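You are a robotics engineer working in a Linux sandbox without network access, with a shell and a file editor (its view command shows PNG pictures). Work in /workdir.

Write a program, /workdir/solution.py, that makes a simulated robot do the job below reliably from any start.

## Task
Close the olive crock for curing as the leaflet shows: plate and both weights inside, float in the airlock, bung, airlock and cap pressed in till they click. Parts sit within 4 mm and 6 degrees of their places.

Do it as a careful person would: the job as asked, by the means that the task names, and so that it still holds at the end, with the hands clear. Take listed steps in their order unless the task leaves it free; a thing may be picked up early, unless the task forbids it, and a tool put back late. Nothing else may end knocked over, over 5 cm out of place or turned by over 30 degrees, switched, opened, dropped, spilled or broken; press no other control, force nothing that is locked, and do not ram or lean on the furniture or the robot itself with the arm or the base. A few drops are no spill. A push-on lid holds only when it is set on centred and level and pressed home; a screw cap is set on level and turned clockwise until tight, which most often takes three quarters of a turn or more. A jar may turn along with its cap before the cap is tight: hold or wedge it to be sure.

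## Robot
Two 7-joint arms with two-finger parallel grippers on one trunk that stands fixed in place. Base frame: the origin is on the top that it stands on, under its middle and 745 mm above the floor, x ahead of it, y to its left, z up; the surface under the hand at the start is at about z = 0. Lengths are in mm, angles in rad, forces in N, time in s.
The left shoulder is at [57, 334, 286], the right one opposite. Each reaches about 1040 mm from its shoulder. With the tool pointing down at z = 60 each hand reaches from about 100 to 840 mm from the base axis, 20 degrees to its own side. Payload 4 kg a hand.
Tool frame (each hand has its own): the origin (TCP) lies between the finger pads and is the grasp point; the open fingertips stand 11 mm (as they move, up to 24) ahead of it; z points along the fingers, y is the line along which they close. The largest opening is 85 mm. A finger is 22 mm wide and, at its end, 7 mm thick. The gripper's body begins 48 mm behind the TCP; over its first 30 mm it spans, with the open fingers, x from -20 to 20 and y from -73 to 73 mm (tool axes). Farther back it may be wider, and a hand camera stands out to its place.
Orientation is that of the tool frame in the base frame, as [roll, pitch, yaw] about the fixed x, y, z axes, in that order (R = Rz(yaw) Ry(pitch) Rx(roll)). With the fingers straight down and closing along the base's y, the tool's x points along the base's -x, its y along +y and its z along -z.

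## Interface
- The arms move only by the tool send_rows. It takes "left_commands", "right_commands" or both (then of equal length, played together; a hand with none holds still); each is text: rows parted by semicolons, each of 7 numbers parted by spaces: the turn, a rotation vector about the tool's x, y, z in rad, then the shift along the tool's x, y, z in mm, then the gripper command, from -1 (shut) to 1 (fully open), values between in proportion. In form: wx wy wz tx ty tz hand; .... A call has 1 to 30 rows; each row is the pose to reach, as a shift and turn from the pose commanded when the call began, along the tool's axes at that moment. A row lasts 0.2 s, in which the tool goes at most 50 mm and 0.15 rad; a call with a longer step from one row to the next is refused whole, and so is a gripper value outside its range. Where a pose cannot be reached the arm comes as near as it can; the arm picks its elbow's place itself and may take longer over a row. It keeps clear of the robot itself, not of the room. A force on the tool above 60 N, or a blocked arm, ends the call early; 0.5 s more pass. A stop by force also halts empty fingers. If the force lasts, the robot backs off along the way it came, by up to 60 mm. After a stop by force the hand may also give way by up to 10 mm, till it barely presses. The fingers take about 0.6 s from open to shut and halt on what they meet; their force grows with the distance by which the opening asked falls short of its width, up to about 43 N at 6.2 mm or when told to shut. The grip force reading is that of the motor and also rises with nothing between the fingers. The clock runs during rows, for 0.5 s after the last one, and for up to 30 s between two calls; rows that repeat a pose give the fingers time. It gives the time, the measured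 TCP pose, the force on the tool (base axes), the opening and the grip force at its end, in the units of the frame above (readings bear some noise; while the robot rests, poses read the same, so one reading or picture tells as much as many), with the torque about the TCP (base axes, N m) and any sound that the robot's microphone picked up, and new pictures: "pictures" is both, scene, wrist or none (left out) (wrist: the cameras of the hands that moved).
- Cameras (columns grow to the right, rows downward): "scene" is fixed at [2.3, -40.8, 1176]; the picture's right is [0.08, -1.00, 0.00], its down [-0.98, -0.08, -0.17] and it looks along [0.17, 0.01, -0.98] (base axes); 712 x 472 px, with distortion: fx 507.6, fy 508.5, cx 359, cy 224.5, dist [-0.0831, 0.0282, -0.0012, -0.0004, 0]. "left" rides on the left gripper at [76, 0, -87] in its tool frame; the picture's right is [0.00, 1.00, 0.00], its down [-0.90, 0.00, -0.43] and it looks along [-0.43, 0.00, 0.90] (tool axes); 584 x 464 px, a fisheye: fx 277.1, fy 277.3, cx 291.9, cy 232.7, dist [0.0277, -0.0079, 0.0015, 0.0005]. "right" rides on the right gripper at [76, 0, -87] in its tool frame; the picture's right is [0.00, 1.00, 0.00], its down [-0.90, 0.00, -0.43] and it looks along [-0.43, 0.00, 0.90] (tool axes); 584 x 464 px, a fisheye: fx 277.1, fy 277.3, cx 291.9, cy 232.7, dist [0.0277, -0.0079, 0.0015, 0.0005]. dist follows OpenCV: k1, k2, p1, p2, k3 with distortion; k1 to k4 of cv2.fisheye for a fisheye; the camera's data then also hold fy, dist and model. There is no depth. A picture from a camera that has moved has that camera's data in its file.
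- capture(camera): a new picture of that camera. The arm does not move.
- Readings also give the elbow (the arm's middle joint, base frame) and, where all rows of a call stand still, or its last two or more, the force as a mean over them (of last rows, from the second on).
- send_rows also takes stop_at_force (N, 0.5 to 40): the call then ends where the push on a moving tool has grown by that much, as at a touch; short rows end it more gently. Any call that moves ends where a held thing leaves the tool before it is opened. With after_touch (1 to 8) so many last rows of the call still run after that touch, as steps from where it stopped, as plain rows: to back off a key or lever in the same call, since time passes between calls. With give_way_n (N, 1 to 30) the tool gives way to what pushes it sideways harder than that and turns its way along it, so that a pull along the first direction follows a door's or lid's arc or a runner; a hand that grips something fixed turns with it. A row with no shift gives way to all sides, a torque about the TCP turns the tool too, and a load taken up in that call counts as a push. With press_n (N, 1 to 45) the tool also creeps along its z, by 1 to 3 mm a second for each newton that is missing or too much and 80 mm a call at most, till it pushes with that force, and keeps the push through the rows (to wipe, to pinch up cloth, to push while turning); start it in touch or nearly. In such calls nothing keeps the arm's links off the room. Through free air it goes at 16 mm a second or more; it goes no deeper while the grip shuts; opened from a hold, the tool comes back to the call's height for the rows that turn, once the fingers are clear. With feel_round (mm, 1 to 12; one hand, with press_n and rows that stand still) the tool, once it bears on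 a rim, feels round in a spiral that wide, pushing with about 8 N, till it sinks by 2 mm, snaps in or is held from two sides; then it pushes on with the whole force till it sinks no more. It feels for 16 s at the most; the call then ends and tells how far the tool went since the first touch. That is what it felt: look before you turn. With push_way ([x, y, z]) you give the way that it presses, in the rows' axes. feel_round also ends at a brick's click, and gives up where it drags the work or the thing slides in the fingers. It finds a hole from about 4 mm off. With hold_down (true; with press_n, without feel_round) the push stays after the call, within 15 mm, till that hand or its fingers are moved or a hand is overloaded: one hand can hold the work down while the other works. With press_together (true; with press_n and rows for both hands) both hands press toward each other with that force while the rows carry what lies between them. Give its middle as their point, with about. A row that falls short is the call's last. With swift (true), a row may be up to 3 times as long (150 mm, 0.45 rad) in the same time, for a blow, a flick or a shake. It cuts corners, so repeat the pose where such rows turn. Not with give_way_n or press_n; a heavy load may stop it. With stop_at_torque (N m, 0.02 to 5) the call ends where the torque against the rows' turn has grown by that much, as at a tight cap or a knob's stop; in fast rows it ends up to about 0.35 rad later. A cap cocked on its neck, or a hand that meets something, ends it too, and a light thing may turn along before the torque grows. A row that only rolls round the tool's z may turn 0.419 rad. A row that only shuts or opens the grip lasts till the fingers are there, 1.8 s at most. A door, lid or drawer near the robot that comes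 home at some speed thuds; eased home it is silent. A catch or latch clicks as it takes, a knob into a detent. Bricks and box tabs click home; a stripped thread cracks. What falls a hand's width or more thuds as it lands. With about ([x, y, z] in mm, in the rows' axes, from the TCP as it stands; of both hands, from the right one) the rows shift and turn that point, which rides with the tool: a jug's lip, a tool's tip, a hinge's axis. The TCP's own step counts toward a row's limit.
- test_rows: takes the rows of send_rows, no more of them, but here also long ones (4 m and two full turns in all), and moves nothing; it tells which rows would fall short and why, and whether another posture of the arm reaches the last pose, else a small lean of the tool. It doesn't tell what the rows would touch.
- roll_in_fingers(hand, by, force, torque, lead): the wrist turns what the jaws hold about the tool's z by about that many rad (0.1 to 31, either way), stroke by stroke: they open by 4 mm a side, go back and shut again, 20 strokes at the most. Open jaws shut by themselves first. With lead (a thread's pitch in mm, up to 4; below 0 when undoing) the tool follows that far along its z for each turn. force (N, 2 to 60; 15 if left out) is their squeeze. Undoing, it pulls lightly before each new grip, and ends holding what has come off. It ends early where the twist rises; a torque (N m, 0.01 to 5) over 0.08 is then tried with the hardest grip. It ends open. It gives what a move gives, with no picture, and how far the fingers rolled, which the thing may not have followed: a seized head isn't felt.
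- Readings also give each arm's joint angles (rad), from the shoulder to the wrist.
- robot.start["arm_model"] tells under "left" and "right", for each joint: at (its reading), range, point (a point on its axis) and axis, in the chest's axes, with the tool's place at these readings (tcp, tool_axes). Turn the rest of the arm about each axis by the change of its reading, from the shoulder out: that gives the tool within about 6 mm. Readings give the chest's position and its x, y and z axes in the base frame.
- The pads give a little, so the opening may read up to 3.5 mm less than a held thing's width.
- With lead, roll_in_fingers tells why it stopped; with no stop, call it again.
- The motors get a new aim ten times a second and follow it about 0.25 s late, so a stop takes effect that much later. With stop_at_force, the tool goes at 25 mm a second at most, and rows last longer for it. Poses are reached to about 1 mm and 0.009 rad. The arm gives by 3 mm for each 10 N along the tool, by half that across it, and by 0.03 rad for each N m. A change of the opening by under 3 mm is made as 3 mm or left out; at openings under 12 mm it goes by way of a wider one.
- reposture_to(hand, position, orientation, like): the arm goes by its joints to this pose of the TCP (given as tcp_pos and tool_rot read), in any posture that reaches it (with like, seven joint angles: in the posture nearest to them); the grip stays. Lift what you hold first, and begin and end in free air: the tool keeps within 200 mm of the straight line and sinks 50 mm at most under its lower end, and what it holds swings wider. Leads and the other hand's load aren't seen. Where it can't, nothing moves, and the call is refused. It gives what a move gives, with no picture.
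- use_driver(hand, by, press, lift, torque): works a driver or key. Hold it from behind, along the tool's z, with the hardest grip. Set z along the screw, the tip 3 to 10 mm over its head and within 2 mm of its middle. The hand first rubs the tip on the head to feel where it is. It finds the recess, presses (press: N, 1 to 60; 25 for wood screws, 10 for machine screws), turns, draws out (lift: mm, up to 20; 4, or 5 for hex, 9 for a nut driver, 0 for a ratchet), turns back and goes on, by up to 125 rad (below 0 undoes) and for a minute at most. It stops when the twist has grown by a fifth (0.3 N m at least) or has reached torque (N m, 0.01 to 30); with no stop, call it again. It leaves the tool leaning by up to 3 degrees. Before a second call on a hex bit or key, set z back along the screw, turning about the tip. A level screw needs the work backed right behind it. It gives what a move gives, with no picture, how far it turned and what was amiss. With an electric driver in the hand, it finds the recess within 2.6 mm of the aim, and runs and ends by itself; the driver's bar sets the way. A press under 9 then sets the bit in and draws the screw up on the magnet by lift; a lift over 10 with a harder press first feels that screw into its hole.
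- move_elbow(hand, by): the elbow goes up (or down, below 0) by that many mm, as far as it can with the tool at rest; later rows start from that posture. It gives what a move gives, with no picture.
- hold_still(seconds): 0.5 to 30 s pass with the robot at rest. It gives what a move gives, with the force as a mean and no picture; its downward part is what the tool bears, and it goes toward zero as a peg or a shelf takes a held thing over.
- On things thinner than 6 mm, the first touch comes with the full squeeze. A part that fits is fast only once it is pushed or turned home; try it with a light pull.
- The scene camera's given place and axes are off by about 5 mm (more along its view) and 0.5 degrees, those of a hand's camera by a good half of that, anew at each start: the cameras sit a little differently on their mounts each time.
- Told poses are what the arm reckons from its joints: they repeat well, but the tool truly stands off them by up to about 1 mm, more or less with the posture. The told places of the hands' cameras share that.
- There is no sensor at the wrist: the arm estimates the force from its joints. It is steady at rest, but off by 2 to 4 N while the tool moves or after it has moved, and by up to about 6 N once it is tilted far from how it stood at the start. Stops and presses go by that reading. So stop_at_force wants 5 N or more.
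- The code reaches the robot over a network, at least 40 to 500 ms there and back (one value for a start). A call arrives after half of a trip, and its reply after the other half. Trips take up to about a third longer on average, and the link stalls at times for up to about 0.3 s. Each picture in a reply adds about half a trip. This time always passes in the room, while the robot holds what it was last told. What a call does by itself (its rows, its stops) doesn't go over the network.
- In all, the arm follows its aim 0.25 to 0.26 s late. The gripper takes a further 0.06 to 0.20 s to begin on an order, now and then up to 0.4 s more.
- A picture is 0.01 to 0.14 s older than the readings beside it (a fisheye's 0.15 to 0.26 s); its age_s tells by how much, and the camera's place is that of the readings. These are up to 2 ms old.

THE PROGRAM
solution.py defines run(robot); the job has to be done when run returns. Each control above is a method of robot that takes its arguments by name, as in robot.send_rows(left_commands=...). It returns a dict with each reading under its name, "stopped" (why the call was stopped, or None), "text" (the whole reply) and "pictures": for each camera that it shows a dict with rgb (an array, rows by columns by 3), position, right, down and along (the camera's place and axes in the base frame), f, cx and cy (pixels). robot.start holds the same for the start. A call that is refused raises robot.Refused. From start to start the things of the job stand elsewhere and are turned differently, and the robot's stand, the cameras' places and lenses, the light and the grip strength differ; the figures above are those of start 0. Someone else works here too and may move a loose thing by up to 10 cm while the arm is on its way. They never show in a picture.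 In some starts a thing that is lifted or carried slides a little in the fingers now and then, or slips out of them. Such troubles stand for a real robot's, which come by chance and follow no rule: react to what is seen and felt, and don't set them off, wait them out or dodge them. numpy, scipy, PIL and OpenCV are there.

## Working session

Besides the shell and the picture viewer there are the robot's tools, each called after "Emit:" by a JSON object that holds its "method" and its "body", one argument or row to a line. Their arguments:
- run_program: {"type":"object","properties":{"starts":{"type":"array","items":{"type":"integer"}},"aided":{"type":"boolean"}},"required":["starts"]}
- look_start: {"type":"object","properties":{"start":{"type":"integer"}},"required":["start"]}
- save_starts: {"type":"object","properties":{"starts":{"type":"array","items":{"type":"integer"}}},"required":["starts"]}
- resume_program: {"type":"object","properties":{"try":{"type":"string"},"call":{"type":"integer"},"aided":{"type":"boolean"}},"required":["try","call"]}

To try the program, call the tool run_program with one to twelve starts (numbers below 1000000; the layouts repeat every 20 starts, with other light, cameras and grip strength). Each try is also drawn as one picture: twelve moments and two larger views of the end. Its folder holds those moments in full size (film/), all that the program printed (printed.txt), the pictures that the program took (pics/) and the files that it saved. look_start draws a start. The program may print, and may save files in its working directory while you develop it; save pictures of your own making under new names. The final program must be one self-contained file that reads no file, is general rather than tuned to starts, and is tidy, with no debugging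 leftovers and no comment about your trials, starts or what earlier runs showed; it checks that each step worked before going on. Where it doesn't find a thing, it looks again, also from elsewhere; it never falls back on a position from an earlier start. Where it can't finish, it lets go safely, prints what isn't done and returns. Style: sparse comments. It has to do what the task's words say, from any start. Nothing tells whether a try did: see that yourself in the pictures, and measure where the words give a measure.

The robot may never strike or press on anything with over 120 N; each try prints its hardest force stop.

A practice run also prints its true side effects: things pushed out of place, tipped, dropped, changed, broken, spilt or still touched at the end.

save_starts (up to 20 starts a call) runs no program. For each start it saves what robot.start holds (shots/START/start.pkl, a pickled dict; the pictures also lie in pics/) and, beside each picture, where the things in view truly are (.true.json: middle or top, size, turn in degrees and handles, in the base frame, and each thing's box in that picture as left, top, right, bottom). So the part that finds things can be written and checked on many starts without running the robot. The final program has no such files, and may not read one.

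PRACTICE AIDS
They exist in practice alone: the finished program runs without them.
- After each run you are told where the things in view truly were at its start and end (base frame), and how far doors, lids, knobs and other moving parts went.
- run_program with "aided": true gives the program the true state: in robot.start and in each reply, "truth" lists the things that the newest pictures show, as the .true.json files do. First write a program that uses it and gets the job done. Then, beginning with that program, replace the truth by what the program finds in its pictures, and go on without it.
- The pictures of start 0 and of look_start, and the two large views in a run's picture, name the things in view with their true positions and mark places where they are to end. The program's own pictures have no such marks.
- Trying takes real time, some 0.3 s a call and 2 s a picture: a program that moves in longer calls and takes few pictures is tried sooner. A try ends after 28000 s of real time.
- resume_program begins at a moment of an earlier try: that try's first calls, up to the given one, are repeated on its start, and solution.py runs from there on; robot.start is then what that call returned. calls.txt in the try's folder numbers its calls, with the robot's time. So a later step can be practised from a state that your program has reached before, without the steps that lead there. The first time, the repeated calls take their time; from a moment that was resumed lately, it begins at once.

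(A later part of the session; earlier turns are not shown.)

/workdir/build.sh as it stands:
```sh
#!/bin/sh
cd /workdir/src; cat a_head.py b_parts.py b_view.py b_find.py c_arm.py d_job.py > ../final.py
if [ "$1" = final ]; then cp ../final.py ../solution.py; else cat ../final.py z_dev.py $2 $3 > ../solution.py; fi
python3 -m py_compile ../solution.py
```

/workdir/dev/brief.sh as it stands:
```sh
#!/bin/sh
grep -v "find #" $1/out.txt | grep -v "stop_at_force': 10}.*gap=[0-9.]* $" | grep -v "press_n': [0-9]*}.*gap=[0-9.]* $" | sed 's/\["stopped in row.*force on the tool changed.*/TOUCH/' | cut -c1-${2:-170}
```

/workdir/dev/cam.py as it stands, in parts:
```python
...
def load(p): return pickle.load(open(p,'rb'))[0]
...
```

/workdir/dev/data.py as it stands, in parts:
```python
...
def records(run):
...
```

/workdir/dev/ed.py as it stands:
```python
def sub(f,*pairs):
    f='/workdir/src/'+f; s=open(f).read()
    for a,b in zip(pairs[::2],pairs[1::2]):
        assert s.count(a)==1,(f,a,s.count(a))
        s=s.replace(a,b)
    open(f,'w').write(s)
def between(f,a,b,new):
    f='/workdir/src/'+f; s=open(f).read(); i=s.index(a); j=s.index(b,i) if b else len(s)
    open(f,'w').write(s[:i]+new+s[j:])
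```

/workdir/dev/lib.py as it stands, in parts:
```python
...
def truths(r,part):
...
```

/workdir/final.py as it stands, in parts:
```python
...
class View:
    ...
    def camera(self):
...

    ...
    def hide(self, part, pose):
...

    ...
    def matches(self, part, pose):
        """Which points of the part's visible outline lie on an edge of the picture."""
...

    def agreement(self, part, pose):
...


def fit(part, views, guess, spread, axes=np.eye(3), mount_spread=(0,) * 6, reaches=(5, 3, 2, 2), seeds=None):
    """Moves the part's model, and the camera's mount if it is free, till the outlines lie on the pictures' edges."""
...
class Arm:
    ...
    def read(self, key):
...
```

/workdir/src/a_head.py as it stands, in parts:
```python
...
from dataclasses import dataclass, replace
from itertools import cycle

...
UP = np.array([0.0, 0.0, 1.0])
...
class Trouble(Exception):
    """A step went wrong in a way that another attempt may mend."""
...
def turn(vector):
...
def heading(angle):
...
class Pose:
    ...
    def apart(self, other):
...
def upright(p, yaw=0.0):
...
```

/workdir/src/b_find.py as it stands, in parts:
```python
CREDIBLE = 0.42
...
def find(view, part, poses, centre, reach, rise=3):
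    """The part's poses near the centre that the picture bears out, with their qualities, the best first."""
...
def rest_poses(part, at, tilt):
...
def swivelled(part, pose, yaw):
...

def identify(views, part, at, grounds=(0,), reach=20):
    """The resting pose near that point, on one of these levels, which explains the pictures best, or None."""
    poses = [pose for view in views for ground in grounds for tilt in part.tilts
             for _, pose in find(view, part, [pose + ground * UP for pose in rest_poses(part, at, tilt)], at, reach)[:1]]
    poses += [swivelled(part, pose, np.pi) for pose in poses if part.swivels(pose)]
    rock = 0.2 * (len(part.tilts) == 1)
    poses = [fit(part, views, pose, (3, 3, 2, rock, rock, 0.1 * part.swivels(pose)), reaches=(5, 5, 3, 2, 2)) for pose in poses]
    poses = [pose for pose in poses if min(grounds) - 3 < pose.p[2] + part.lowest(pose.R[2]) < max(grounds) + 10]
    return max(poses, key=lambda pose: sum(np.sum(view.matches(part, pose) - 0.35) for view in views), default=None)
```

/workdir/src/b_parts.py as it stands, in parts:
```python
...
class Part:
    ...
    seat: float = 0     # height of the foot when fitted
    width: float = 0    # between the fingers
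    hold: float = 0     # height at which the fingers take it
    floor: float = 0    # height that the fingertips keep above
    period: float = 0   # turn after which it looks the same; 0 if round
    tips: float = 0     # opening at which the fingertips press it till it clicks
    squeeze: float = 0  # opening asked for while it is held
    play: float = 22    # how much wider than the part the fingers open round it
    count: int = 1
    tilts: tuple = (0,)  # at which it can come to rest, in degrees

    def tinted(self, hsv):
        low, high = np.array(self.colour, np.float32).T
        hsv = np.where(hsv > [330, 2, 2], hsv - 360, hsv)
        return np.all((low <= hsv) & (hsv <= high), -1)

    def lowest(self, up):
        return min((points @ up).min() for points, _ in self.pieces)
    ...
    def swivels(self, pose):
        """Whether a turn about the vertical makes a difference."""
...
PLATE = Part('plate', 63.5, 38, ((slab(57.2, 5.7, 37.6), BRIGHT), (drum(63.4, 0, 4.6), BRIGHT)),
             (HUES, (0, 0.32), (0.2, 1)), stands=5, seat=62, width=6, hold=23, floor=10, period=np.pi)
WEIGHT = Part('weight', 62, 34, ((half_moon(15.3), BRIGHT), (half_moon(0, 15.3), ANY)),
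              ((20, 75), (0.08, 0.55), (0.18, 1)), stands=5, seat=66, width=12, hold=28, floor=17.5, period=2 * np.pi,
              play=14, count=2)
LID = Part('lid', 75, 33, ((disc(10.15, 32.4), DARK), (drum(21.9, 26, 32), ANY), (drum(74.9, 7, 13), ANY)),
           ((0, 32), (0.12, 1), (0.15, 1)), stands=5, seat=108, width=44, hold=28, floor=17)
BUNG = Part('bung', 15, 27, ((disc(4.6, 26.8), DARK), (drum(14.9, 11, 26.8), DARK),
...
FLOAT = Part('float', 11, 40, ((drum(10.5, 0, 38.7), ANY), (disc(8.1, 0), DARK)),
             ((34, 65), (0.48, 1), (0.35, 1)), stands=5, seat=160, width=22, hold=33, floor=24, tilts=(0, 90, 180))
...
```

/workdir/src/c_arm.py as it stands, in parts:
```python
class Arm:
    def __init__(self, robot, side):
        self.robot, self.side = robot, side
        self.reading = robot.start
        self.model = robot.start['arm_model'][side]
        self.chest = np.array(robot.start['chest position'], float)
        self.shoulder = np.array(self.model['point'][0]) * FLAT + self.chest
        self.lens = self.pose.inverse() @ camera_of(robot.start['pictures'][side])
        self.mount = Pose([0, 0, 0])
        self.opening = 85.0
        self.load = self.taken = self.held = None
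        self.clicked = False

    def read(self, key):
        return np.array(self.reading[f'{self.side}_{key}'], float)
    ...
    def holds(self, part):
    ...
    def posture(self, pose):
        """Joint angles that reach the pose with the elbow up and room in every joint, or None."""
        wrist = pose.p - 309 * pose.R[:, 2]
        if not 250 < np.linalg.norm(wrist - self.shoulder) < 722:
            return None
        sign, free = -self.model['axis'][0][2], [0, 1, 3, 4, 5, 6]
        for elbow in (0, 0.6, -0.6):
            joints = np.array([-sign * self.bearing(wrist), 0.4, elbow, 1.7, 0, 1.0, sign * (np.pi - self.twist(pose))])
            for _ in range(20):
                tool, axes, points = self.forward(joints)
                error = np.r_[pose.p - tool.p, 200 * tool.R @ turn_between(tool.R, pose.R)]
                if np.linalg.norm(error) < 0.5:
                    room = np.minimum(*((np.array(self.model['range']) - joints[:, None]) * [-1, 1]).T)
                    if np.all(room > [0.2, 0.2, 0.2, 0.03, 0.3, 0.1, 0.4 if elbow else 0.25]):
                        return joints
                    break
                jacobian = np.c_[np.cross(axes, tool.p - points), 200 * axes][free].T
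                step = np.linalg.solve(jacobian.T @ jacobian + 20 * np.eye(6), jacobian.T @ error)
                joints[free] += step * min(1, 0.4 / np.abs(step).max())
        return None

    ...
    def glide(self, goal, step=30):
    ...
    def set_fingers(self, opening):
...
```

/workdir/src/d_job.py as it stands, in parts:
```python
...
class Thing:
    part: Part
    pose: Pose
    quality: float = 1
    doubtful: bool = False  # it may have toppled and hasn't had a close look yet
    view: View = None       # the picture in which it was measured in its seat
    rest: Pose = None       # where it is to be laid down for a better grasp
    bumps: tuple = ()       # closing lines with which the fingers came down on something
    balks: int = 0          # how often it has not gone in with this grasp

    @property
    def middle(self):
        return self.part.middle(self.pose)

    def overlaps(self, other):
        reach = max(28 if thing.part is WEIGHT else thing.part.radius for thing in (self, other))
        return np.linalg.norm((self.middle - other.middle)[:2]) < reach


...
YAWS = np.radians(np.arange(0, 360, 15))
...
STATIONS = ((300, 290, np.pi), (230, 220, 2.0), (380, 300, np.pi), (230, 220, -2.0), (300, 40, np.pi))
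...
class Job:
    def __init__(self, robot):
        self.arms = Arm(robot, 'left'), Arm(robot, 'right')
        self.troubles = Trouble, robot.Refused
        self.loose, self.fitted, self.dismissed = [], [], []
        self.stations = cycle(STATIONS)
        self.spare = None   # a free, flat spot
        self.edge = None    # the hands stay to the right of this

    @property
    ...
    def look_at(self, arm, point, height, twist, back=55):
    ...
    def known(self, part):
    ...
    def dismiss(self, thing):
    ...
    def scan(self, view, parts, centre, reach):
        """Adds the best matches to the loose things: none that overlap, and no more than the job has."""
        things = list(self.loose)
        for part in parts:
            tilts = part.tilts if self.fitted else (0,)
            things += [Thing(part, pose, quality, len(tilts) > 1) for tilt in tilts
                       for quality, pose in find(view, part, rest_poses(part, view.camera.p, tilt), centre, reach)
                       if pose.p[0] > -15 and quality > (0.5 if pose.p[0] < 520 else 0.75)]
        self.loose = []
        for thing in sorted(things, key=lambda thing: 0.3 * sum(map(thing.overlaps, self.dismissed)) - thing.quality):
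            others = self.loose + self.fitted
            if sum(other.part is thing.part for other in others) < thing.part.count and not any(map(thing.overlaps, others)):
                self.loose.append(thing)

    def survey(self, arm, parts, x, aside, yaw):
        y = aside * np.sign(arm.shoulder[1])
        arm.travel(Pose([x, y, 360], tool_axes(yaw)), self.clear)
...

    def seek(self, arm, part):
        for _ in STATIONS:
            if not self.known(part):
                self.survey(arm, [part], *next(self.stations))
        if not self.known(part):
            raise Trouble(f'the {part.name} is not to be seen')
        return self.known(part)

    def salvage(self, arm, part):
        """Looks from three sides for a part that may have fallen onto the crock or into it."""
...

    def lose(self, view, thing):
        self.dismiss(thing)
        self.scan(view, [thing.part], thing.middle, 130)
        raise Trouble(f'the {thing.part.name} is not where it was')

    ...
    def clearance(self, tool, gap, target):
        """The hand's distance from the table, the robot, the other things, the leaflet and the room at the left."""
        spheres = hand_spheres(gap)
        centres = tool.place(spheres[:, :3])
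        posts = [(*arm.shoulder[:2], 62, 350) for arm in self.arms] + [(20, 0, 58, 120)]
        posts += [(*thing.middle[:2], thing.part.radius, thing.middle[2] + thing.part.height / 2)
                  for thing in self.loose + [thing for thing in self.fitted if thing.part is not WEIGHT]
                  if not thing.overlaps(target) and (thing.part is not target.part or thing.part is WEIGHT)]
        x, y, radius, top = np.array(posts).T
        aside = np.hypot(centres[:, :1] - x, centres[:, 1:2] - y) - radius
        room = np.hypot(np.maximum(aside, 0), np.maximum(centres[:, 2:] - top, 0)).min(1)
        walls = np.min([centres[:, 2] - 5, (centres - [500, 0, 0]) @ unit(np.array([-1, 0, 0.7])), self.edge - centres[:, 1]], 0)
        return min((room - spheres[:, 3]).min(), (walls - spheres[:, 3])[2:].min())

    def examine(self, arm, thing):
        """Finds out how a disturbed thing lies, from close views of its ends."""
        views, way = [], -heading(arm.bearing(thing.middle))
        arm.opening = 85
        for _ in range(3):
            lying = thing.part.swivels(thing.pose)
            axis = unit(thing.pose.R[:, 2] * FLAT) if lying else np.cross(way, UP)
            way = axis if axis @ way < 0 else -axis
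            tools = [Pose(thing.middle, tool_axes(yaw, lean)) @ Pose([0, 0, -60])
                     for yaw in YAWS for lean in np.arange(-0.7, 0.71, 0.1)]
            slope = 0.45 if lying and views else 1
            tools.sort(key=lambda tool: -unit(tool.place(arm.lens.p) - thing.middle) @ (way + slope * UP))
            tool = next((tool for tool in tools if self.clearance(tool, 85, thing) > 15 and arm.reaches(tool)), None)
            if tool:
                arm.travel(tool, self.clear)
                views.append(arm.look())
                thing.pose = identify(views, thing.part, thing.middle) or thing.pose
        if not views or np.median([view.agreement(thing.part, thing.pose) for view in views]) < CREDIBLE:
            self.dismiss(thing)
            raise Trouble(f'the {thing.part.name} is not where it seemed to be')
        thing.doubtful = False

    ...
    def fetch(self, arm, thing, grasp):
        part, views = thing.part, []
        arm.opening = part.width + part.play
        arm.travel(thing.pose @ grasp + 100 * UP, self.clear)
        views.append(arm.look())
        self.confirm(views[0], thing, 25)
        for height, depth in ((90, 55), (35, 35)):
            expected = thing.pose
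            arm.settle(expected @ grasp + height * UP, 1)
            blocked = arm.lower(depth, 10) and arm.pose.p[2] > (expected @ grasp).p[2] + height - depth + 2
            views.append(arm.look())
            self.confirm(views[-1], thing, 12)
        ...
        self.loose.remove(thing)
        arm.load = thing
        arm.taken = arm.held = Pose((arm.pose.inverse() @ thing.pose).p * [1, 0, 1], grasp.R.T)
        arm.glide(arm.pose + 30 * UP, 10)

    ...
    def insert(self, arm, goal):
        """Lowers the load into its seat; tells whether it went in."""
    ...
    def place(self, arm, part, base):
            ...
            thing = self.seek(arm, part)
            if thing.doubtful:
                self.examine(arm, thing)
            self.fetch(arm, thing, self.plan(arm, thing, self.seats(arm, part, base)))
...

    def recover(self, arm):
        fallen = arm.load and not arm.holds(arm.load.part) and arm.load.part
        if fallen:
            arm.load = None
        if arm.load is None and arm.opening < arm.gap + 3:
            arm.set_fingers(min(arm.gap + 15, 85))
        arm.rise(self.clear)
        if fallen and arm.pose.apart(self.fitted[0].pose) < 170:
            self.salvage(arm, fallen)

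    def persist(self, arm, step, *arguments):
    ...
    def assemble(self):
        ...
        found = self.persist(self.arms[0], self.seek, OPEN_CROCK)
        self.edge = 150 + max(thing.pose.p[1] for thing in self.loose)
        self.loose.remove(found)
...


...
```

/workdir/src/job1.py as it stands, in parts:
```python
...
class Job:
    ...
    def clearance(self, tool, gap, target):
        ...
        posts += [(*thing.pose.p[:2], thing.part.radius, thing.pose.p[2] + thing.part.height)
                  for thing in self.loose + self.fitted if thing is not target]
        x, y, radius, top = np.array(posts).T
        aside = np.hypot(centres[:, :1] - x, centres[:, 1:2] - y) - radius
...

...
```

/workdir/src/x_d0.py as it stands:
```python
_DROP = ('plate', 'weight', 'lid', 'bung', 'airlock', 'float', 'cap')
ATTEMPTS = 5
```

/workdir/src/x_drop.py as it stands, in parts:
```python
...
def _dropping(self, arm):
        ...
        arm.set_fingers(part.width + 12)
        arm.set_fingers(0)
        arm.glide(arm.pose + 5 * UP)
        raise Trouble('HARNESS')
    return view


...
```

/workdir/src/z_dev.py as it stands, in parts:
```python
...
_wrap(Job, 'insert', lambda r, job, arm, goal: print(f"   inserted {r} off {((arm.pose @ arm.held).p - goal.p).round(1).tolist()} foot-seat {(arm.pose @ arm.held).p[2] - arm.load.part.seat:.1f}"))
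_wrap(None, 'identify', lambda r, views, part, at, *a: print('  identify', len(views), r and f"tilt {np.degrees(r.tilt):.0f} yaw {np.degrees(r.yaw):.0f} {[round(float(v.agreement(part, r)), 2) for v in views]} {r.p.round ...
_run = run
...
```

```bash
cd /workdir; python3 - <<'E'
import sys; sys.path.insert(0,'dev')
from ed import *
between('b_find.py',"def identify(",None,'''def identify(views, part, groups, at, reach, levels):
    """The pose that explains the pictures best, or None: like one of the groups' poses, near that point,
    and with its underside between these levels."""
    poses = [pose for view in views for group in groups for _, pose in find(view, part, group, at, reach)[:1]]
    poses += [swivelled(part, pose, np.pi) for pose in poses if part.topples and part.swivels(pose)]
    rock = 0 if part.topples else 0.2
    poses = [fit(part, views, pose, (3, 3, 2, rock, rock, 0.1 * part.swivels(pose)), reaches=(5, 5, 3, 2, 2))
             for pose in poses]
    poses = [pose for pose in poses if levels[0] < pose.p[2] + part.lowest(pose.R[2]) < levels[1]]
    return max(poses, key=lambda pose: sum(np.sum(view.matches(part, pose) - 0.35) for view in views), default=None)


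def credible(views, part, pose):
    return bool(views and pose) and np.median([view.agreement(part, pose) for view in views]) > CREDIBLE
''')
sub('b_parts.py',"""    @property
    def waist(self):""","""    @property
    def topples(self):
        return len(self.tilts) > 1

    @property
    def waist(self):""")
sub('c_arm.py',"        self.clicked = False\n","        self.clicked = False\n        self.edge = np.inf  # the arm stays to the right of this\n",
"0.4 if elbow else 0.25]):","0.4 if elbow else 0.25]) and points[3, 1] < self.edge - 70:")
between('d_job.py',"    def seek(self, arm, part):","    def lose(self",'''    def salvage(self, arm):
        """Looks from three sides whether what has slipped out lies on the crock or in it."""
        part, at = self.fallen.part, self.fitted[0].pose.p
        views = [self.look_at(arm, at, self.top + 110, twist) for twist in (1.6, 3.1, 4.7)]
        for view, thing in product(views, self.fitted):
            if thing.part is part:
                view.hide(part, thing.pose)
        if part.topples:
            groups = [[pose + 118 * UP for pose in rest_poses(part, at, tilt)] for tilt in part.tilts]
            groups.append([upright(at + part.seat * UP)])
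        else:
            tips = [0 * UP] + [angle * heading(yaw) for angle in (0.22, 0.45, 0.68) for yaw in YAWS[::3]]
            groups = [[Pose(at + level * UP, turn(tip + yaw * UP) @ self.fallen.pose.R) for tip in tips
                       for yaw in ((0, -0.15, 0.15) if part.period else (0,))] for level in range(part.seat, 125, 13)]
        pose = identify(views, part, groups, at, 80, (min(part.seat, 120) - 7, self.top + 10))
        if credible(views, part, pose):
            self.loose.insert(0, Thing(part, pose))
        else:
            self.fallen = None

    def seek(self, arm, part):
        if self.known(part) and self.known(part).tries > 2:
            self.dismiss(self.known(part))
        if self.fallen and not any(map(self.fitted[0].overlaps, self.loose)):
            self.salvage(arm)
        for _ in STATIONS:
            if not self.known(part):
                self.survey(arm, [part], *next(self.stations))
        if not self.known(part):
            raise Trouble(f'the {part.name} is not to be seen')
        return self.known(part)

''')
sub('a_head.py',"import cycle","import cycle, product")
sub('d_job.py',"        self.edge = None    # the hands stay to the right of this\n","        self.fallen = None  # what has slipped out over the crock\n",
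"self.edge - centres","self.arms[0].edge - centres","        self.edge = 150","        self.arms[0].edge = 150",
"    balks: int = 0 ","    tries: int = 0          # how often the hand has gone for it\n    balks: int = 0 ",
"""                  for thing in self.loose + [thing for thing in self.fitted if thing.part is not WEIGHT]
                  if not thing.overlaps(target) and (thing.part is not target.part or thing.part is WEIGHT)]""",
"""                  for thing in self.loose + self.fitted
                  if not thing.overlaps(target) and (thing.part is not target.part or target in self.loose)]""",
"""                thing.pose = identify(views, thing.part, thing.middle) or thing.pose
        if not views or np.median([view.agreement(thing.part, thing.pose) for view in views]) < CREDIBLE:""",
"""                groups = [rest_poses(thing.part, thing.middle, tilt) for tilt in thing.part.tilts]
                thing.pose = identify(views, thing.part, groups, thing.middle, 20, (-3, 10)) or thing.pose
        if not credible(views, thing.part, thing.pose):""",
"        part, views = thing.part, []\n","        part, views = thing.part, []\n        thing.tries += 1\n",
"        arm.load = thing\n","        arm.load, self.fallen = thing, None\n",
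"""        fallen = arm.load and not arm.holds(arm.load.part) and arm.load.part
        if fallen:
            arm.load = None
""","""        if arm.load and not arm.holds(arm.load.part):
            if arm.pose.apart(self.fitted[0].pose) < 170:
                self.fallen = Thing(arm.load.part, arm.pose @ arm.held)
            arm.load = None
""","""        if fallen and arm.pose.apart(self.fitted[0].pose) < 170:
            self.salvage(arm, fallen)
""","",
"""            if thing.doubtful:
""","""            if part is FLOAT and thing.pose.apart(base.pose) < 6:   # it has dropped into its seat
                self.loose.remove(thing)
                self.fitted.append(thing)
                self.fallen = None
                return
            if thing.doubtful:
""",
"quality > (0.5 if pose.p[0] < 520 else 0.75)","quality > (0.5 if pose.p[0] < 520 and part is not WEIGHT else 0.65)",
"len(tilts) > 1) for tilt","len(tilts) > 1) for tilt")
sub('z_dev.py',"lambda r, views, part, at, *a:","lambda r, views, part, *a:")
sub('x_drop.py',"        arm.set_fingers(0)\n        arm.glide(arm.pose + 5 * UP)\n","        arm.glide(arm.pose + 25 * UP)\n        arm.set_fingers(0)\n")
E
grep -n "edge" src/*.py | grep -v "job[01]\|b_view\|b_find"; ./build.sh dev x_drop.py x_d0.py
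cat > dev/t3.py <<'E'
# lowest true qualities and highest false ones in the two start surveys
from lib import *
res={}
for run in sorted(glob.glob('/workdir/runs/01[5-6]*/log.json')+glob.glob('/workdir/runs/02[34]*/log.json')):
    rs=data.records(os.path.dirname(run)); best={}
    for r in rs[:2]:
        v=view(r); c=[300,290*(1 if r['side']=='left' else -1)]
        for P in (PLATE,WEIGHT,LID):
            for q,p in find(v,P,rest_poses(P,v.camera.p,0),c,380):
                k=[i for i,t in enumerate(truths(r,P)) if t.apart(p)<20]
                if k: key=(P.name,tuple(truths(r,P)[k[0]].raw['centre'])); best[key]=max(best.get(key,0),q)
                elif -15<p.p[0]: res.setdefault(P.name+(' false' if p.p[0]<520 else ' far'),[]).append(q)
    for (n,_),q in best.items(): res.setdefault(n,[]).append(q)
for k,a in sorted(res.items()): print(k,len(a),np.sort(a)[:4].round(2),np.sort(a)[-6:].round(2))
E
cd dev; python3 t3.py
```

```text
src/c_arm.py:15:        self.edge = np.inf  # the arm stays to the right of this
src/c_arm.py:64:                    if np.all(room > [0.2, 0.2, 0.2, 0.03, 0.3, 0.1, 0.4 if elbow else 0.25]) and points[3, 1] < self.edge - 70:
src/d_job.py:184:        walls = np.min([centres[:, 2] - 5, (centres - [500, 0, 0]) @ unit(np.array([-1, 0, 0.7])), self.arms[0].edge - centres[:, 1]], 0)
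src/d_job.py:472:        self.arms[0].edge = 150 + max(thing.pose.p[1] for thing in self.loose)
lid 20 [0.75 0.84 0.85 0.86] [0.89 0.89 0.9  0.9  0.92 0.92]
lid false 11 [0.44 0.45 0.46 0.46] [0.46 0.47 0.47 0.47 0.48 0.5 ]
lid far 11 [0.42 0.43 0.43 0.43] [0.47 0.47 0.47 0.49 0.51 0.52]
plate 20 [0.89 0.89 0.89 0.9 ] [0.91 0.92 0.92 0.92 0.92 0.93]
plate false 31 [0.42 0.44 0.44 0.45] [0.52 0.52 0.52 0.54 0.54 0.55]
plate far 1 [0.42] [0.42]
weight 40 [0.84 0.84 0.85 0.85] [0.95 0.95 0.95 0.96 0.96 0.96]
weight false 56 [0.45 0.46 0.46 0.46] [0.66 0.68 0.69 0.7  0.71 0.77]
weight far 51 [0.42 0.43 0.45 0.45] [0.62 0.62 0.62 0.62 0.65 0.66]
```

```bash
cd /workdir; python3 - <<'E'
import sys; sys.path.insert(0,'dev')
from ed import *
sub('c_arm.py',"self.edge = np.inf  # the arm stays to the right of this","self.edge = self.shoulder[1] + 120  # the room is known to be free up to this y",
"""                    if np.all(room > [0.2, 0.2, 0.2, 0.03, 0.3, 0.1, 0.4 if elbow else 0.25]) and points[3, 1] < self.edge - 70:
""","""                    free = np.all(room > [0.2, 0.2, 0.2, 0.03, 0.3, 0.1, 0.4 if elbow else 0.25])
                    if free and points[3, 1] < self.edge - 70:
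""","sign, free = ","sign, moving = ","[free].T","[moving].T","joints[free]","joints[moving]")
sub('c_arm.py',"self.edge = self.shoulder[1] + 120 ","self.edge = abs(self.shoulder[1]) + 120 ")
sub('d_job.py',"        self.arms[0].edge = 150 + max(thing.pose.p[1] for thing in self.loose)\n","",
"""                self.loose.append(thing)

    def survey""","""                self.loose.append(thing)
                self.arms[0].edge = max(self.arms[0].edge, thing.pose.p[1] + 150)

    def survey""",
"quality > (0.5 if pose.p[0] < 520 and part is not WEIGHT else 0.65)","quality > (part.quality if pose.p[0] < 520 else 0.75)")
sub('b_parts.py',"    count: int = 1\n","    quality: float = 0.5  # that a match needs in a survey\n    count: int = 1\n",
"floor=10, period=np.pi)","floor=10, period=np.pi,\n             quality=0.65)","play=14, count=2)","play=14, quality=0.65, count=2)","hold=28, floor=17)","hold=28, floor=17, quality=0.6)")
E
./build.sh dev x_drop.py x_d0.py
```

```text
(no output)
```

Emit:
{"method": "run_program", "body": {
  "starts": [65,66,68],
  "aided": true
}}

```text
start 65: the program ran to its end; ended at 793 s after 392 calls; force stops 0; side effects: none; picture: runs/025_start65/film.png
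truly, at the start (base frame, mm): olive crock middle [394.0, 73.0, 58.0], turned -91.0 degrees; pressing plate middle [327.0, 521.0, 24.0], turned -59.0 degrees; half-moon weight middle [266.0, 357.0, 22.0], turned 135.0 degrees; half-moon weight middle [395.0, 377.0, 22.0], turned 91.0 degrees; crock lid middle [345.0, -153.0, 22.0], turned -90.0 degrees; airlock float middle [343.0, -303.0, 25.0], turned -90.0 degrees; rubber bung middle [97.0, -149.0, 14.0], turned 110.0 degrees; airlock body middle [440.0, -308.0, 38.0], turned -90.0 degrees; airlock cap middle [455.0, -220.0, 13.0], turned -90.0 degrees; airlock tray middle [355.0, -208.0, 11.0], turned -90.0 degrees; olive crock leaflet middle [605.0, 127.0, 133.0], turned -90.0 degrees
truly, at the end (base frame, mm): olive crock middle [394.0, 73.0, 58.0], turned -91.0 degrees; pressing plate middle [392.0, 76.0, 81.0], turned -128.0 degrees; half-moon weight middle [420.0, 56.0, 83.0], turned -128.0 degrees; half-moon weight middle [366.0, 96.0, 83.0], turned 52.0 degrees; crock lid middle [297.0, 107.0, 73.0], turned -93.0 degrees; airlock float middle [343.0, -303.0, 25.0], turned -90.0 degrees; rubber bung middle [97.0, -149.0, 14.0], turned 110.0 degrees; airlock body middle [440.0, -308.0, 38.0], turned -90.0 degrees; airlock cap middle [455.0, -220.0, 13.0], turned -90.0 degrees; weights tray middle [348.0, 449.0, 6.0], turned -89.0 degrees; balcony door left sash middle [289.0, 741.0, 362.0], slid to 0.0 (shut 0.0, open 600.0); airlock tray middle [355.0, -208.0, 11.0], turned -90.0 degrees
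truly, parts that move: balcony door left sash slides from 0 (shut) to 600 (open) mm: 0 at the start, 0 to 0 on the way, 0 at the end
HARNESS
the left arm was stopped: stopped in row 4 (left hand): the held thing left the tool; the commanded pose is now the measured one
HARNESS
HARNESS
the left arm was stopped: stopped in row 4 (left hand): the held thing left the tool; the commanded pose is now the measured one
HARNESS
the lid is not to be seen
the lid is not to be seen
the lid is not to be seen
the lid is not to be seen
Not fitted: lid, bung, airlock, float, cap

start 66: the program ran to its end; ended at 1083 s after 581 calls; force stops 0; side effects: none; picture: runs/025_start66/film.png
truly, at the start (base frame, mm): olive crock middle [406.0, -73.0, 58.0], turned -100.0 degrees; pressing plate middle [316.0, 400.0, 24.0], turned -57.0 degrees; half-moon weight middle [283.0, 254.0, 22.0], turned -87.0 degrees; half-moon weight middle [391.0, 260.0, 22.0], turned 93.0 degrees; crock lid middle [345.0, -303.0, 22.0], turned -90.0 degrees; airlock float middle [343.0, -453.0, 25.0], turned -90.0 degrees; rubber bung middle [123.0, -193.0, 14.0], turned -119.0 degrees; airlock body middle [440.0, -458.0, 38.0], turned -90.0 degrees; airlock cap middle [455.0, -370.0, 13.0], turned -90.0 degrees; olive crock leaflet middle [605.0, -23.0, 133.0], turned -90.0 degrees; airlock tray middle [355.0, -358.0, 11.0], turned -90.0 degrees
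truly, at the end (base frame, mm): olive crock middle [406.0, -73.0, 58.0], turned -100.0 degrees; pressing plate middle [407.0, -74.0, 81.0], turned -139.0 degrees; half-moon weight middle [431.0, -99.0, 83.0], turned -140.0 degrees; half-moon weight middle [387.0, -46.0, 83.0], turned 41.0 degrees; crock lid middle [407.0, -73.0, 125.0], turned -59.0 degrees; airlock float middle [485.0, -217.0, 20.0], turned 146.0 degrees; rubber bung middle [407.0, -73.0, 144.0], turned -174.0 degrees; airlock body middle [407.0, -73.0, 174.0], turned -48.0 degrees; airlock cap middle [455.0, -370.0, 13.0], turned -90.0 degrees; balcony door left sash middle [289.0, 591.0, 362.0], slid to 0.0 (shut 0.0, open 600.0); weights tray middle [340.0, 329.0, 6.0], turned -87.0 degrees; airlock tray middle [355.0, -358.0, 11.0], turned -90.0 degrees
truly, parts that move: balcony door left sash slides from 0 (shut) to 600 (open) mm: 0 at the start, 0 to 0 on the way, 0 at the end
HARNESS
HARNESS
HARNESS
HARNESS
HARNESS
HARNESS
HARNESS
the float is out of reach
the float is out of reach
the float is out of reach
the float is out of reach
Not fitted: float, cap

start 68: the program ran to its end; ended at 495 s after 244 calls; force stops 0; side effects: none; picture: runs/025_start68/film.png
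truly, at the start (base frame, mm): olive crock middle [396.0, 108.0, 58.0], turned -15.0 degrees; pressing plate middle [301.0, 551.0, 24.0], turned -56.0 degrees; half-moon weight middle [250.0, 362.0, 22.0], turned 155.0 degrees; half-moon weight middle [377.0, 412.0, 22.0], turned 94.0 degrees; crock lid middle [345.0, -153.0, 22.0], turned -90.0 degrees; airlock float middle [343.0, -303.0, 25.0], turned -90.0 degrees; rubber bung middle [133.0, -194.0, 14.0], turned -136.0 degrees; airlock body middle [440.0, -308.0, 38.0], turned -90.0 degrees; airlock cap middle [455.0, -220.0, 13.0], turned -90.0 degrees; olive crock leaflet middle [612.0, 133.0, 133.0], turned -90.0 degrees; airlock tray middle [355.0, -208.0, 11.0], turned -90.0 degrees
truly, at the end (base frame, mm): olive crock middle [396.0, 108.0, 58.0], turned -15.0 degrees; pressing plate middle [396.0, 108.0, 81.0], turned -124.0 degrees; half-moon weight middle [418.0, 94.0, 98.0], turned -125.0 degrees; half-moon weight middle [367.0, 127.0, 83.0], turned 57.0 degrees; crock lid middle [345.0, -153.0, 22.0], turned -90.0 degrees; airlock float middle [343.0, -303.0, 25.0], turned -90.0 degrees; rubber bung middle [133.0, -194.0, 14.0], turned -136.0 degrees; airlock body middle [440.0, -308.0, 38.0], turned -90.0 degrees; airlock cap middle [455.0, -220.0, 13.0], turned -90.0 degrees; balcony door left sash middle [289.0, 741.0, 362.0], slid to 0.0 (shut 0.0, open 600.0); weights tray middle [326.0, 481.0, 6.0], turned -86.0 degrees; airlock tray middle [355.0, -208.0, 11.0], turned -90.0 degrees
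truly, parts that move: balcony door left sash slides from 0 (shut) to 600 (open) mm: 0 at the start, 0 to 0 on the way, 0 at the end
HARNESS
HARNESS
HARNESS
the left arm fell short
the left arm was stopped: stopped in row 2 (left hand): the arm was blocked (arm near the robot's body); the commanded pose is now the measured one
the left arm was stopped: stopped in row 2 (left hand): the arm was blocked (arm near the robot's body); the commanded pose is now the measured one
the left arm fell short
Not fitted: weight, lid, bung, airlock, float, cap
```

```bash
cd /workdir; for s in 65 66 68; do echo == $s; dev/brief.sh runs/025_start$s 150 | grep -v "track #\|TOUCH$\|mount\|out of reach, app\|  held" ; done; grep "press_n" runs/025_start66/out.txt | cut -c1-120
```

```text
== 65
  59.3 PLAN plate at [327.0, 521.0, 5.0] tilt 0 lean 0 relay False twist 4.63 room 57
  92.0 HARNESS drops plate at [-7.0, -9.0, 14.0]
HARNESS
  identify 3 tilt 0 yaw 49 [0.91, 0.92, 0.89] [392.0, 74.0, 61.0] err=[1.1, 0.6, -0.7] yaw=-0.2
 116.4 PLAN plate at [392.0, 74.0, 61.0] tilt 0 lean 0 relay False twist 1.50 room 115
   170.4 left  p=[391.7, 74.9, 126.0] F=[0.0, -1.1, -1.3] gap=0.0 ['stopped in row 4 (left hand): the held thing left the tool; the commanded pose is 
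the left arm was stopped: stopped in row 4 (left hand): the held thing left the tool; the commanded pose is now the measured one
  identify 3 tilt 1 yaw 49 [0.91, 0.94, 0.88] [392.0, 75.0, 61.0] err=[0.7, 0.0, -0.6] yaw=0.0
 185.2 PLAN plate at [392.0, 75.0, 61.0] tilt 1 lean 0 relay False twist 1.50 room 115
   inserted True off [-0.2, -0.0, -1.0] foot-seat -1.0
 258.2 DONE plate off [-0.3, 0.3, 0.0]
 258.2 PLAN weight at [397.0, 377.0, 7.0] tilt 0 lean 0 relay False twist 4.59 room 33
 289.9 HARNESS drops weight at [-40.0, -18.0, 92.0]
HARNESS
  identify 3 tilt 8 yaw 53 [0.82, 0.69, 0.96] [354.0, 55.0, 111.0] err=[-0.1, -1.0, 0.3] yaw=0.1 TILT=10
 313.6 PLAN weight at [354.0, 55.0, 111.0] tilt 8 lean -4 relay False twist 1.61 room 154
   inserted True off [0.4, -0.7, 2.4] foot-seat 2.4
 386.7 DONE weight off [1.3, -1.1, 0.0]
 386.7 PLAN weight at [268.0, 358.0, 9.0] tilt 0 lean -8 relay False twist 2.37 room 71
 414.7 HARNESS drops weight at [-9.0, -63.0, 144.0]
HARNESS
  identify 3 tilt 3 yaw -139 [0.92, 0.96, 0.81] [416.0, 47.0, 65.0] err=[0.3, 0.4, -1.2] yaw=-0.2
 438.6 PLAN weight at [416.0, 47.0, 65.0] tilt 3 lean -4 relay False twist 1.40 room -8
   491.6 left  p=[414.8, 50.0, 137.3] F=[-1.9, 0.0, 0.3] gap=0.0 ['stopped in row 4 (left hand): the held thing left the tool; the commanded pose is n
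the left arm was stopped: stopped in row 4 (left hand): the held thing left the tool; the commanded pose is now the measured one
  identify 3 tilt 3 yaw -139 [0.91, 0.98, 0.9] [416.0, 47.0, 64.0] err=[0.0, -0.1, -1.7] yaw=0.2
 506.6 PLAN weight at [416.0, 47.0, 64.0] tilt 3 lean 4 relay False twist 1.34 room -9
   inserted True off [0.0, 0.4, 0.7] foot-seat 0.7
 576.1 DONE weight off [0.4, 0.7, 0.0]
 609.8 PLAN lid at [345.0, -154.0, 5.0] tilt 0 lean 0 relay False twist 1.80 room 64
 640.0 HARNESS drops lid at [-97.0, 44.0, 157.0]
HARNESS
  identify 3 [([297.0, 107.0, 73.0], 69)]
the lid is not to be seen
the lid is not to be seen
the lid is not to be seen
the lid is not to be seen
Not fitted: lid, bung, airlock, float, cap
== 66
  59.8 PLAN plate at [318.0, 401.0, 5.0] tilt 0 lean 0 relay False twist 1.88 room 57
  91.0 HARNESS drops plate at [43.0, 37.0, 82.0]
HARNESS
  identify 3 tilt 2 yaw 41 [0.91, 0.71, 0.79] [450.0, -36.0, 116.0] err=[1.0, -0.3, 1.4] yaw=-0.1
 109.3 PLAN plate at [450.0, -36.0, 116.0] tilt 2 lean 0 relay False twist 1.45 room 110
   inserted True off [0.3, -0.9, 1.1] foot-seat 1.1
 181.1 DONE plate off [1.5, -0.5, 0.0]
 181.1 PLAN weight at [395.0, 263.0, 3.0] tilt 0 lean 0 relay False twist 1.83 room 16
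 207.6 HARNESS drops weight at [17.0, 41.0, 90.0]
HARNESS
  identify 3 tilt 9 yaw 42 [0.9, 0.94, 0.95] [423.0, -33.0, 113.0] err=[1.7, -0.6, 1.9] yaw=0.5 TILT=10
 226.4 PLAN weight at [423.0, -33.0, 113.0] tilt 9 lean 4 relay False twist 1.56 room 133
   inserted True off [0.2, 0.4, 2.3] foot-seat 2.3
 297.6 DONE weight off [2.1, 1.4, 0.0]
 297.6 PLAN weight at [283.0, 256.0, 2.0] tilt 0 lean -4 relay False twist 2.04 room 64
 322.1 HARNESS drops weight at [50.0, 11.0, 109.0]
HARNESS
  identify 3 tilt 13 yaw -140 [0.89, 0.87, 0.89] [457.0, -63.0, 114.0] err=[0.1, 0.2, 1.7] yaw=-1.5 TILT=11
 340.2 PLAN weight at [457.0, -63.0, 114.0] tilt 13 lean 8 relay False twist 1.49 room 39
   inserted True off [-0.1, -0.2, 1.9] foot-seat 1.9
 414.5 DONE weight off [1.4, 0.4, 0.0]
 448.4 PLAN lid at [346.0, -302.0, 5.0] tilt 0 lean 0 relay False twist 1.74 room 64
 477.4 HARNESS drops lid at [-20.0, 16.0, 37.0]
HARNESS
  identify 3 tilt 9 yaw 37 [0.81, 0.55, 0.65] [389.0, -59.0, 112.0] err=[-0.2, 1.1, -0.5] TILT=10
 495.8 PLAN lid at [389.0, -59.0, 112.0] tilt 9 lean -4 relay False twist 4.75 room 141
   inserted True off [0.3, 0.0, 0.2] foot-seat 0.2
 546.2 DONE lid off [0.9, 0.5, 0.0]
 546.2 PLAN bung at [124.0, -187.0, 1.0] tilt 0 lean -16 relay False twist 3.08 room 58
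 575.7 HARNESS drops bung at [-26.0, -19.0, 110.0]
   576.9 right  p=[383.8, -89.9, 195.7] F=[-0.5, -1.0, 0.3] gap=42.5 ['heard: thud']
HARNESS
  identify 3 [([349.0, -156.0, 15.0], 90)]
  identify 1 tilt 90 yaw -89 [0.61] [349.0, -143.0, 17.0] err=[-0.2, -0.0, 1.7] TILT=90
  identify 2 tilt 90 yaw -90 [0.61, 0.81] [349.0, -143.0, 16.0] err=[-0.2, -0.3, 0.5] TILT=90
  identify 3 tilt 90 yaw -89 [0.62, 0.81, 0.65] [348.0, -143.0, 16.0] err=[-0.4, -0.4, 0.6] TILT=90
 656.6 PLAN bung at [348.0, -143.0, 16.0] tilt 90 lean 52 relay False twist 1.72 room 18
   711.6 right {'press_n': 10, 'feel_round': 3} p=[389.0, -70.3, 167.7] F=[1.6, -0.2, 3.2] gap=28.9 ['the right tool went since the first touch: [-2.0
   inserted True off [-1.7, -0.1, 1.7] foot-seat 1.7
   726.5 right {'press_n': 35} p=[406.5, -72.2, 180.8] F=[-3.0, -2.6, 37.5] gap=6.7 ['heard: snap']
 732.5 DONE bung off [-1.1, -0.7, 0.0]
 732.5 PLAN airlock at [439.0, -452.0, 6.0] tilt 0 lean 0 relay False twist 1.62 room 41
 759.6 HARNESS drops airlock at [-34.0, 47.0, 180.0]
HARNESS
  identify 3 tilt 0 yaw 0 [0.94, 0.91, 0.92] [372.0, -27.0, 123.0] err=[-0.3, 0.3, 0.4]
 776.7 PLAN airlock at [372.0, -27.0, 123.0] tilt 0 lean 0 relay False twist 4.46 room 43
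   inserted True off [0.2, -0.0, 2.1] foot-seat 2.1
   824.5 right {'press_n': 25} p=[405.6, -73.4, 228.6] F=[-2.6, -1.8, 26.1] gap=21.8 ['heard: snap']
   825.7 right  p=[403.9, -74.4, 235.3] F=[-0.6, 2.1, -0.3] gap=24.1 ['stopped in row 3 (right hand): the held thing left the tool; the commanded pose
 830.0 DONE airlock off [1.2, 0.2, 0.0]
 830.0 PLAN float at [343.0, -447.0, 3.0] tilt 0 lean 0 relay False twist 4.58 room 71
 858.3 HARNESS drops float at [46.0, -61.0, 287.0]
   859.7 right  p=[453.1, -132.8, 269.1] F=[1.5, 1.3, 1.0] gap=33.7 ['heard: thud']
HARNESS
  identify 3 [([485.0, -217.0, 20.0], 75)]
  identify 1 tilt 90 yaw 89 [0.69] [485.0, -239.0, 15.0] err=[0.2, -1.5, -5.0] TILT=75
  identify 2 tilt 90 yaw -96 [0.33, 0.59] [488.0, -198.0, 18.0] err=[1.1, -1.2, -2.3] TILT=75
  identify 3 tilt 90 yaw 89 [0.66, 0.23, 0.51] [485.0, -238.0, 15.0] err=[0.2, -1.2, -4.5] TILT=75
the float is out of reach
  identify 1 tilt 90 yaw 85 [0.69] [485.0, -237.0, 17.0] err=[1.5, 0.0, -2.8] TILT=75
  identify 2 tilt 90 yaw 84 [0.74, 0.46] [484.0, -237.0, 17.0] err=[1.5, 0.1, -2.6] TILT=75
  identify 3 tilt 90 yaw 84 [0.7, 0.49, 0.38] [484.0, -237.0, 17.0] err=[1.5, 0.1, -3.1] TILT=75
the float is out of reach
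  identify 1 tilt 90 yaw -268 [0.63] [486.0, -237.0, 18.0] err=[0.3, 0.5, -2.3] TILT=75
  identify 2 tilt 90 yaw 84 [0.42, 0.49] [484.0, -237.0, 17.0] err=[1.2, 0.4, -2.7] TILT=75
  identify 3 tilt 90 yaw 89 [0.63, 0.3, 0.56] [485.0, -237.0, 17.0] err=[0.4, 0.3, -3.3] TILT=75
the float is out of reach
  identify 1 tilt 90 yaw -268 [0.62] [486.0, -236.0, 18.0] err=[0.2, 0.5, -2.3] TILT=75
  identify 2 tilt 90 yaw 85 [0.43, 0.52] [484.0, -237.0, 17.0] err=[1.0, 0.4, -2.7] TILT=75
  identify 3 tilt 90 yaw 89 [0.6, 0.28, 0.48] [485.0, -237.0, 17.0] err=[0.4, 0.3, -3.4] TILT=75
the float is out of reach
Not fitted: float, cap
== 68
  61.0 PLAN plate at [301.0, 551.0, 5.0] tilt 0 lean 0 relay False twist 4.56 room 56
  91.0 HARNESS drops plate at [-2.0, -4.0, 6.0]
HARNESS
  identify 3 tilt 2 yaw 55 [0.94, 0.93, 0.92] [397.0, 109.0, 61.0] err=[-0.2, -1.0, -0.6] yaw=0.4
 114.8 PLAN plate at [397.0, 109.0, 61.0] tilt 2 lean 0 relay False twist 1.58 room 115
   inserted True off [0.0, -0.3, -0.0] foot-seat -0.0
 191.8 DONE plate off [0.3, 0.8, 0.0]
 191.8 PLAN weight at [381.0, 407.0, 7.0] tilt 0 lean 0 relay False twist 4.55 room 40
 225.9 HARNESS drops weight at [-45.0, -25.0, 111.0]
HARNESS
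  identify 3 tilt 14 yaw 55 [0.95, 0.98, 0.97] [350.0, 85.0, 113.0] err=[1.3, 1.2, 0.0] yaw=-1.0 TILT=11
 250.0 PLAN weight at [350.0, 85.0, 113.0] tilt 14 lean -8 relay False twist 1.58 room 169
   inserted True off [-0.6, -0.6, 2.0] foot-seat 2.0
 325.1 DONE weight off [-0.2, -0.8, 0.0]
 325.1 PLAN weight at [253.0, 360.0, 8.0] tilt 0 lean -12 relay False twist 2.71 room 70
 355.6 HARNESS drops weight at [-0.0, -4.0, 11.0]
HARNESS
  identify 3 tilt 4 yaw -125 [0.38, 0.41, 0.4] [421.0, 84.0, 104.0] err=[4.1, -11.2, 23.2] yaw=0.2 TILT=52
 451.4 PLAN weight at [25.0, 308.0, 5.0] tilt 0 lean -44 relay False twist 3.06 room -14
the left arm fell short
 465.6 PLAN weight at [25.0, 308.0, 5.0] tilt 0 lean -44 relay False twist 3.06 room -14
   466.8 left  p=[146.2, 299.9, 282.4] F=[2.5, 2.5, 2.3] gap=26.5 ['stops so far: 1', "stopped in row 2 (left hand): the arm was blocked (arm near the
the left arm was stopped: stopped in row 2 (left hand): the arm was blocked (arm near the robot's body); the commanded pose is now the measured one
   468.0 left  p=[147.6, 299.6, 282.2] F=[5.7, 1.5, 1.7] gap=40.8 ['stops so far: 1']
 468.0 PLAN weight at [25.0, 308.0, 5.0] tilt 0 lean -44 relay False twist 3.06 room -14
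   469.2 left  p=[146.6, 299.3, 282.3] F=[2.5, 2.3, 2.0] gap=26.0 ['stops so far: 2', "stopped in row 2 (left hand): the arm was blocked (arm near the
the left arm was stopped: stopped in row 2 (left hand): the arm was blocked (arm near the robot's body); the commanded pose is now the measured one
   470.4 left  p=[147.4, 299.0, 282.4] F=[5.0, 1.9, 1.6] gap=40.3 ['stops so far: 2']
   473.0 left  p=[229.4, 220.5, 359.5] F=[-1.9, 1.9, 1.6] gap=40.8 ['stops so far: 2']
 473.0 PLAN weight at [58.0, 365.0, 4.0] tilt 0 lean -44 relay False twist 3.22 room -14
   482.2 left  p=[139.0, 298.2, 286.8] F=[2.2, 0.8, -0.1] gap=26.0 ['stops so far: 2']
the left arm fell short
Not fitted: weight, lid, bung, airlock, float, cap
   487.7 left  p=[136.2, 300.8, 284.8] F=[2.8, 0.2, -0.5] gap=40.8 ['stops so far: 2']
   491.8 left  p=[269.6, 388.3, 370.2] F=[1.0, 1.8, 2.5] gap=40.8 ['stops so far: 2']
   492.7 right  p=[270.1, -310.1, 369.7] F=[1.6, 2.3, -0.3] gap=85.3 ['stops so far: 2']
   494.5 right  p=[270.1, -310.1, 369.7] F=[1.5, 2.1, -0.2] gap=85.3 ['stops so far: 2']
   711.6 right {'press_n': 10, 'feel_round': 3} p=[389.0, -70.3, 167.7] F=[1.6, -0.2, 3.2] gap=28.9 ['the right tool wen
   721.6 right {'press_n': 15} p=[406.9, -72.3, 182.2] F=[-0.9, 0.4, 15.8] gap=6.3 
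   723.8 right {'press_n': 25} p=[406.7, -72.3, 182.1] F=[-1.0, -0.3, 25.3] gap=6.3 
   726.5 right {'press_n': 35} p=[406.5, -72.2, 180.8] F=[-3.0, -2.6, 37.5] gap=6.7 ['heard: snap']
   821.8 right {'press_n': 15} p=[406.4, -73.0, 229.7] F=[-0.6, -0.7, 15.8] gap=24.8 
   824.5 right {'press_n': 25} p=[405.6, -73.4, 228.6] F=[-2.6, -1.8, 26.1] gap=21.8 ['heard: snap']
```

```bash
cd /workdir; python3 - <<'E'
import sys; sys.path.insert(0,'dev')
from ed import *
between('d_job.py',"    def scan(self","        self.loose = []\n        for thing in sorted",'''    def scan(self, view, parts, centre, reach):
        """Adds the best matches to the loose things: none that overlap, and no more than the job has."""
        things = list(self.loose)
        for part in parts:
            tilts = part.tilts if self.fitted else (0,)
            things += [Thing(part, pose, quality, len(tilts) > 1) for tilt in tilts
                       for quality, pose in find(view, part, rest_poses(part, view.camera.p, tilt), centre, reach)
                       if quality > (part.quality if pose.p[0] < 520 else 0.75) and pose.p[0] > -15
                       and all(pose.apart(Pose(arm.shoulder)) > 55 + part.radius for arm in self.arms)]
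''')
E
./build.sh; cat > dev/score.py <<'E'
import sys,re,glob,numpy as np
# usage: score.py RUNPREFIX  (reads the last logged truth)
import json
for run in sorted(glob.glob('/workdir/runs/'+sys.argv[1]+'*')):
    out=open(run+'/out.txt').read()
    print(run[-8:],[l[:60] for l in out.split('\n') if l and not l.startswith(' ') and not l[:4].strip().replace('.','').isdigit()])
E
```

```text
(no output)
```

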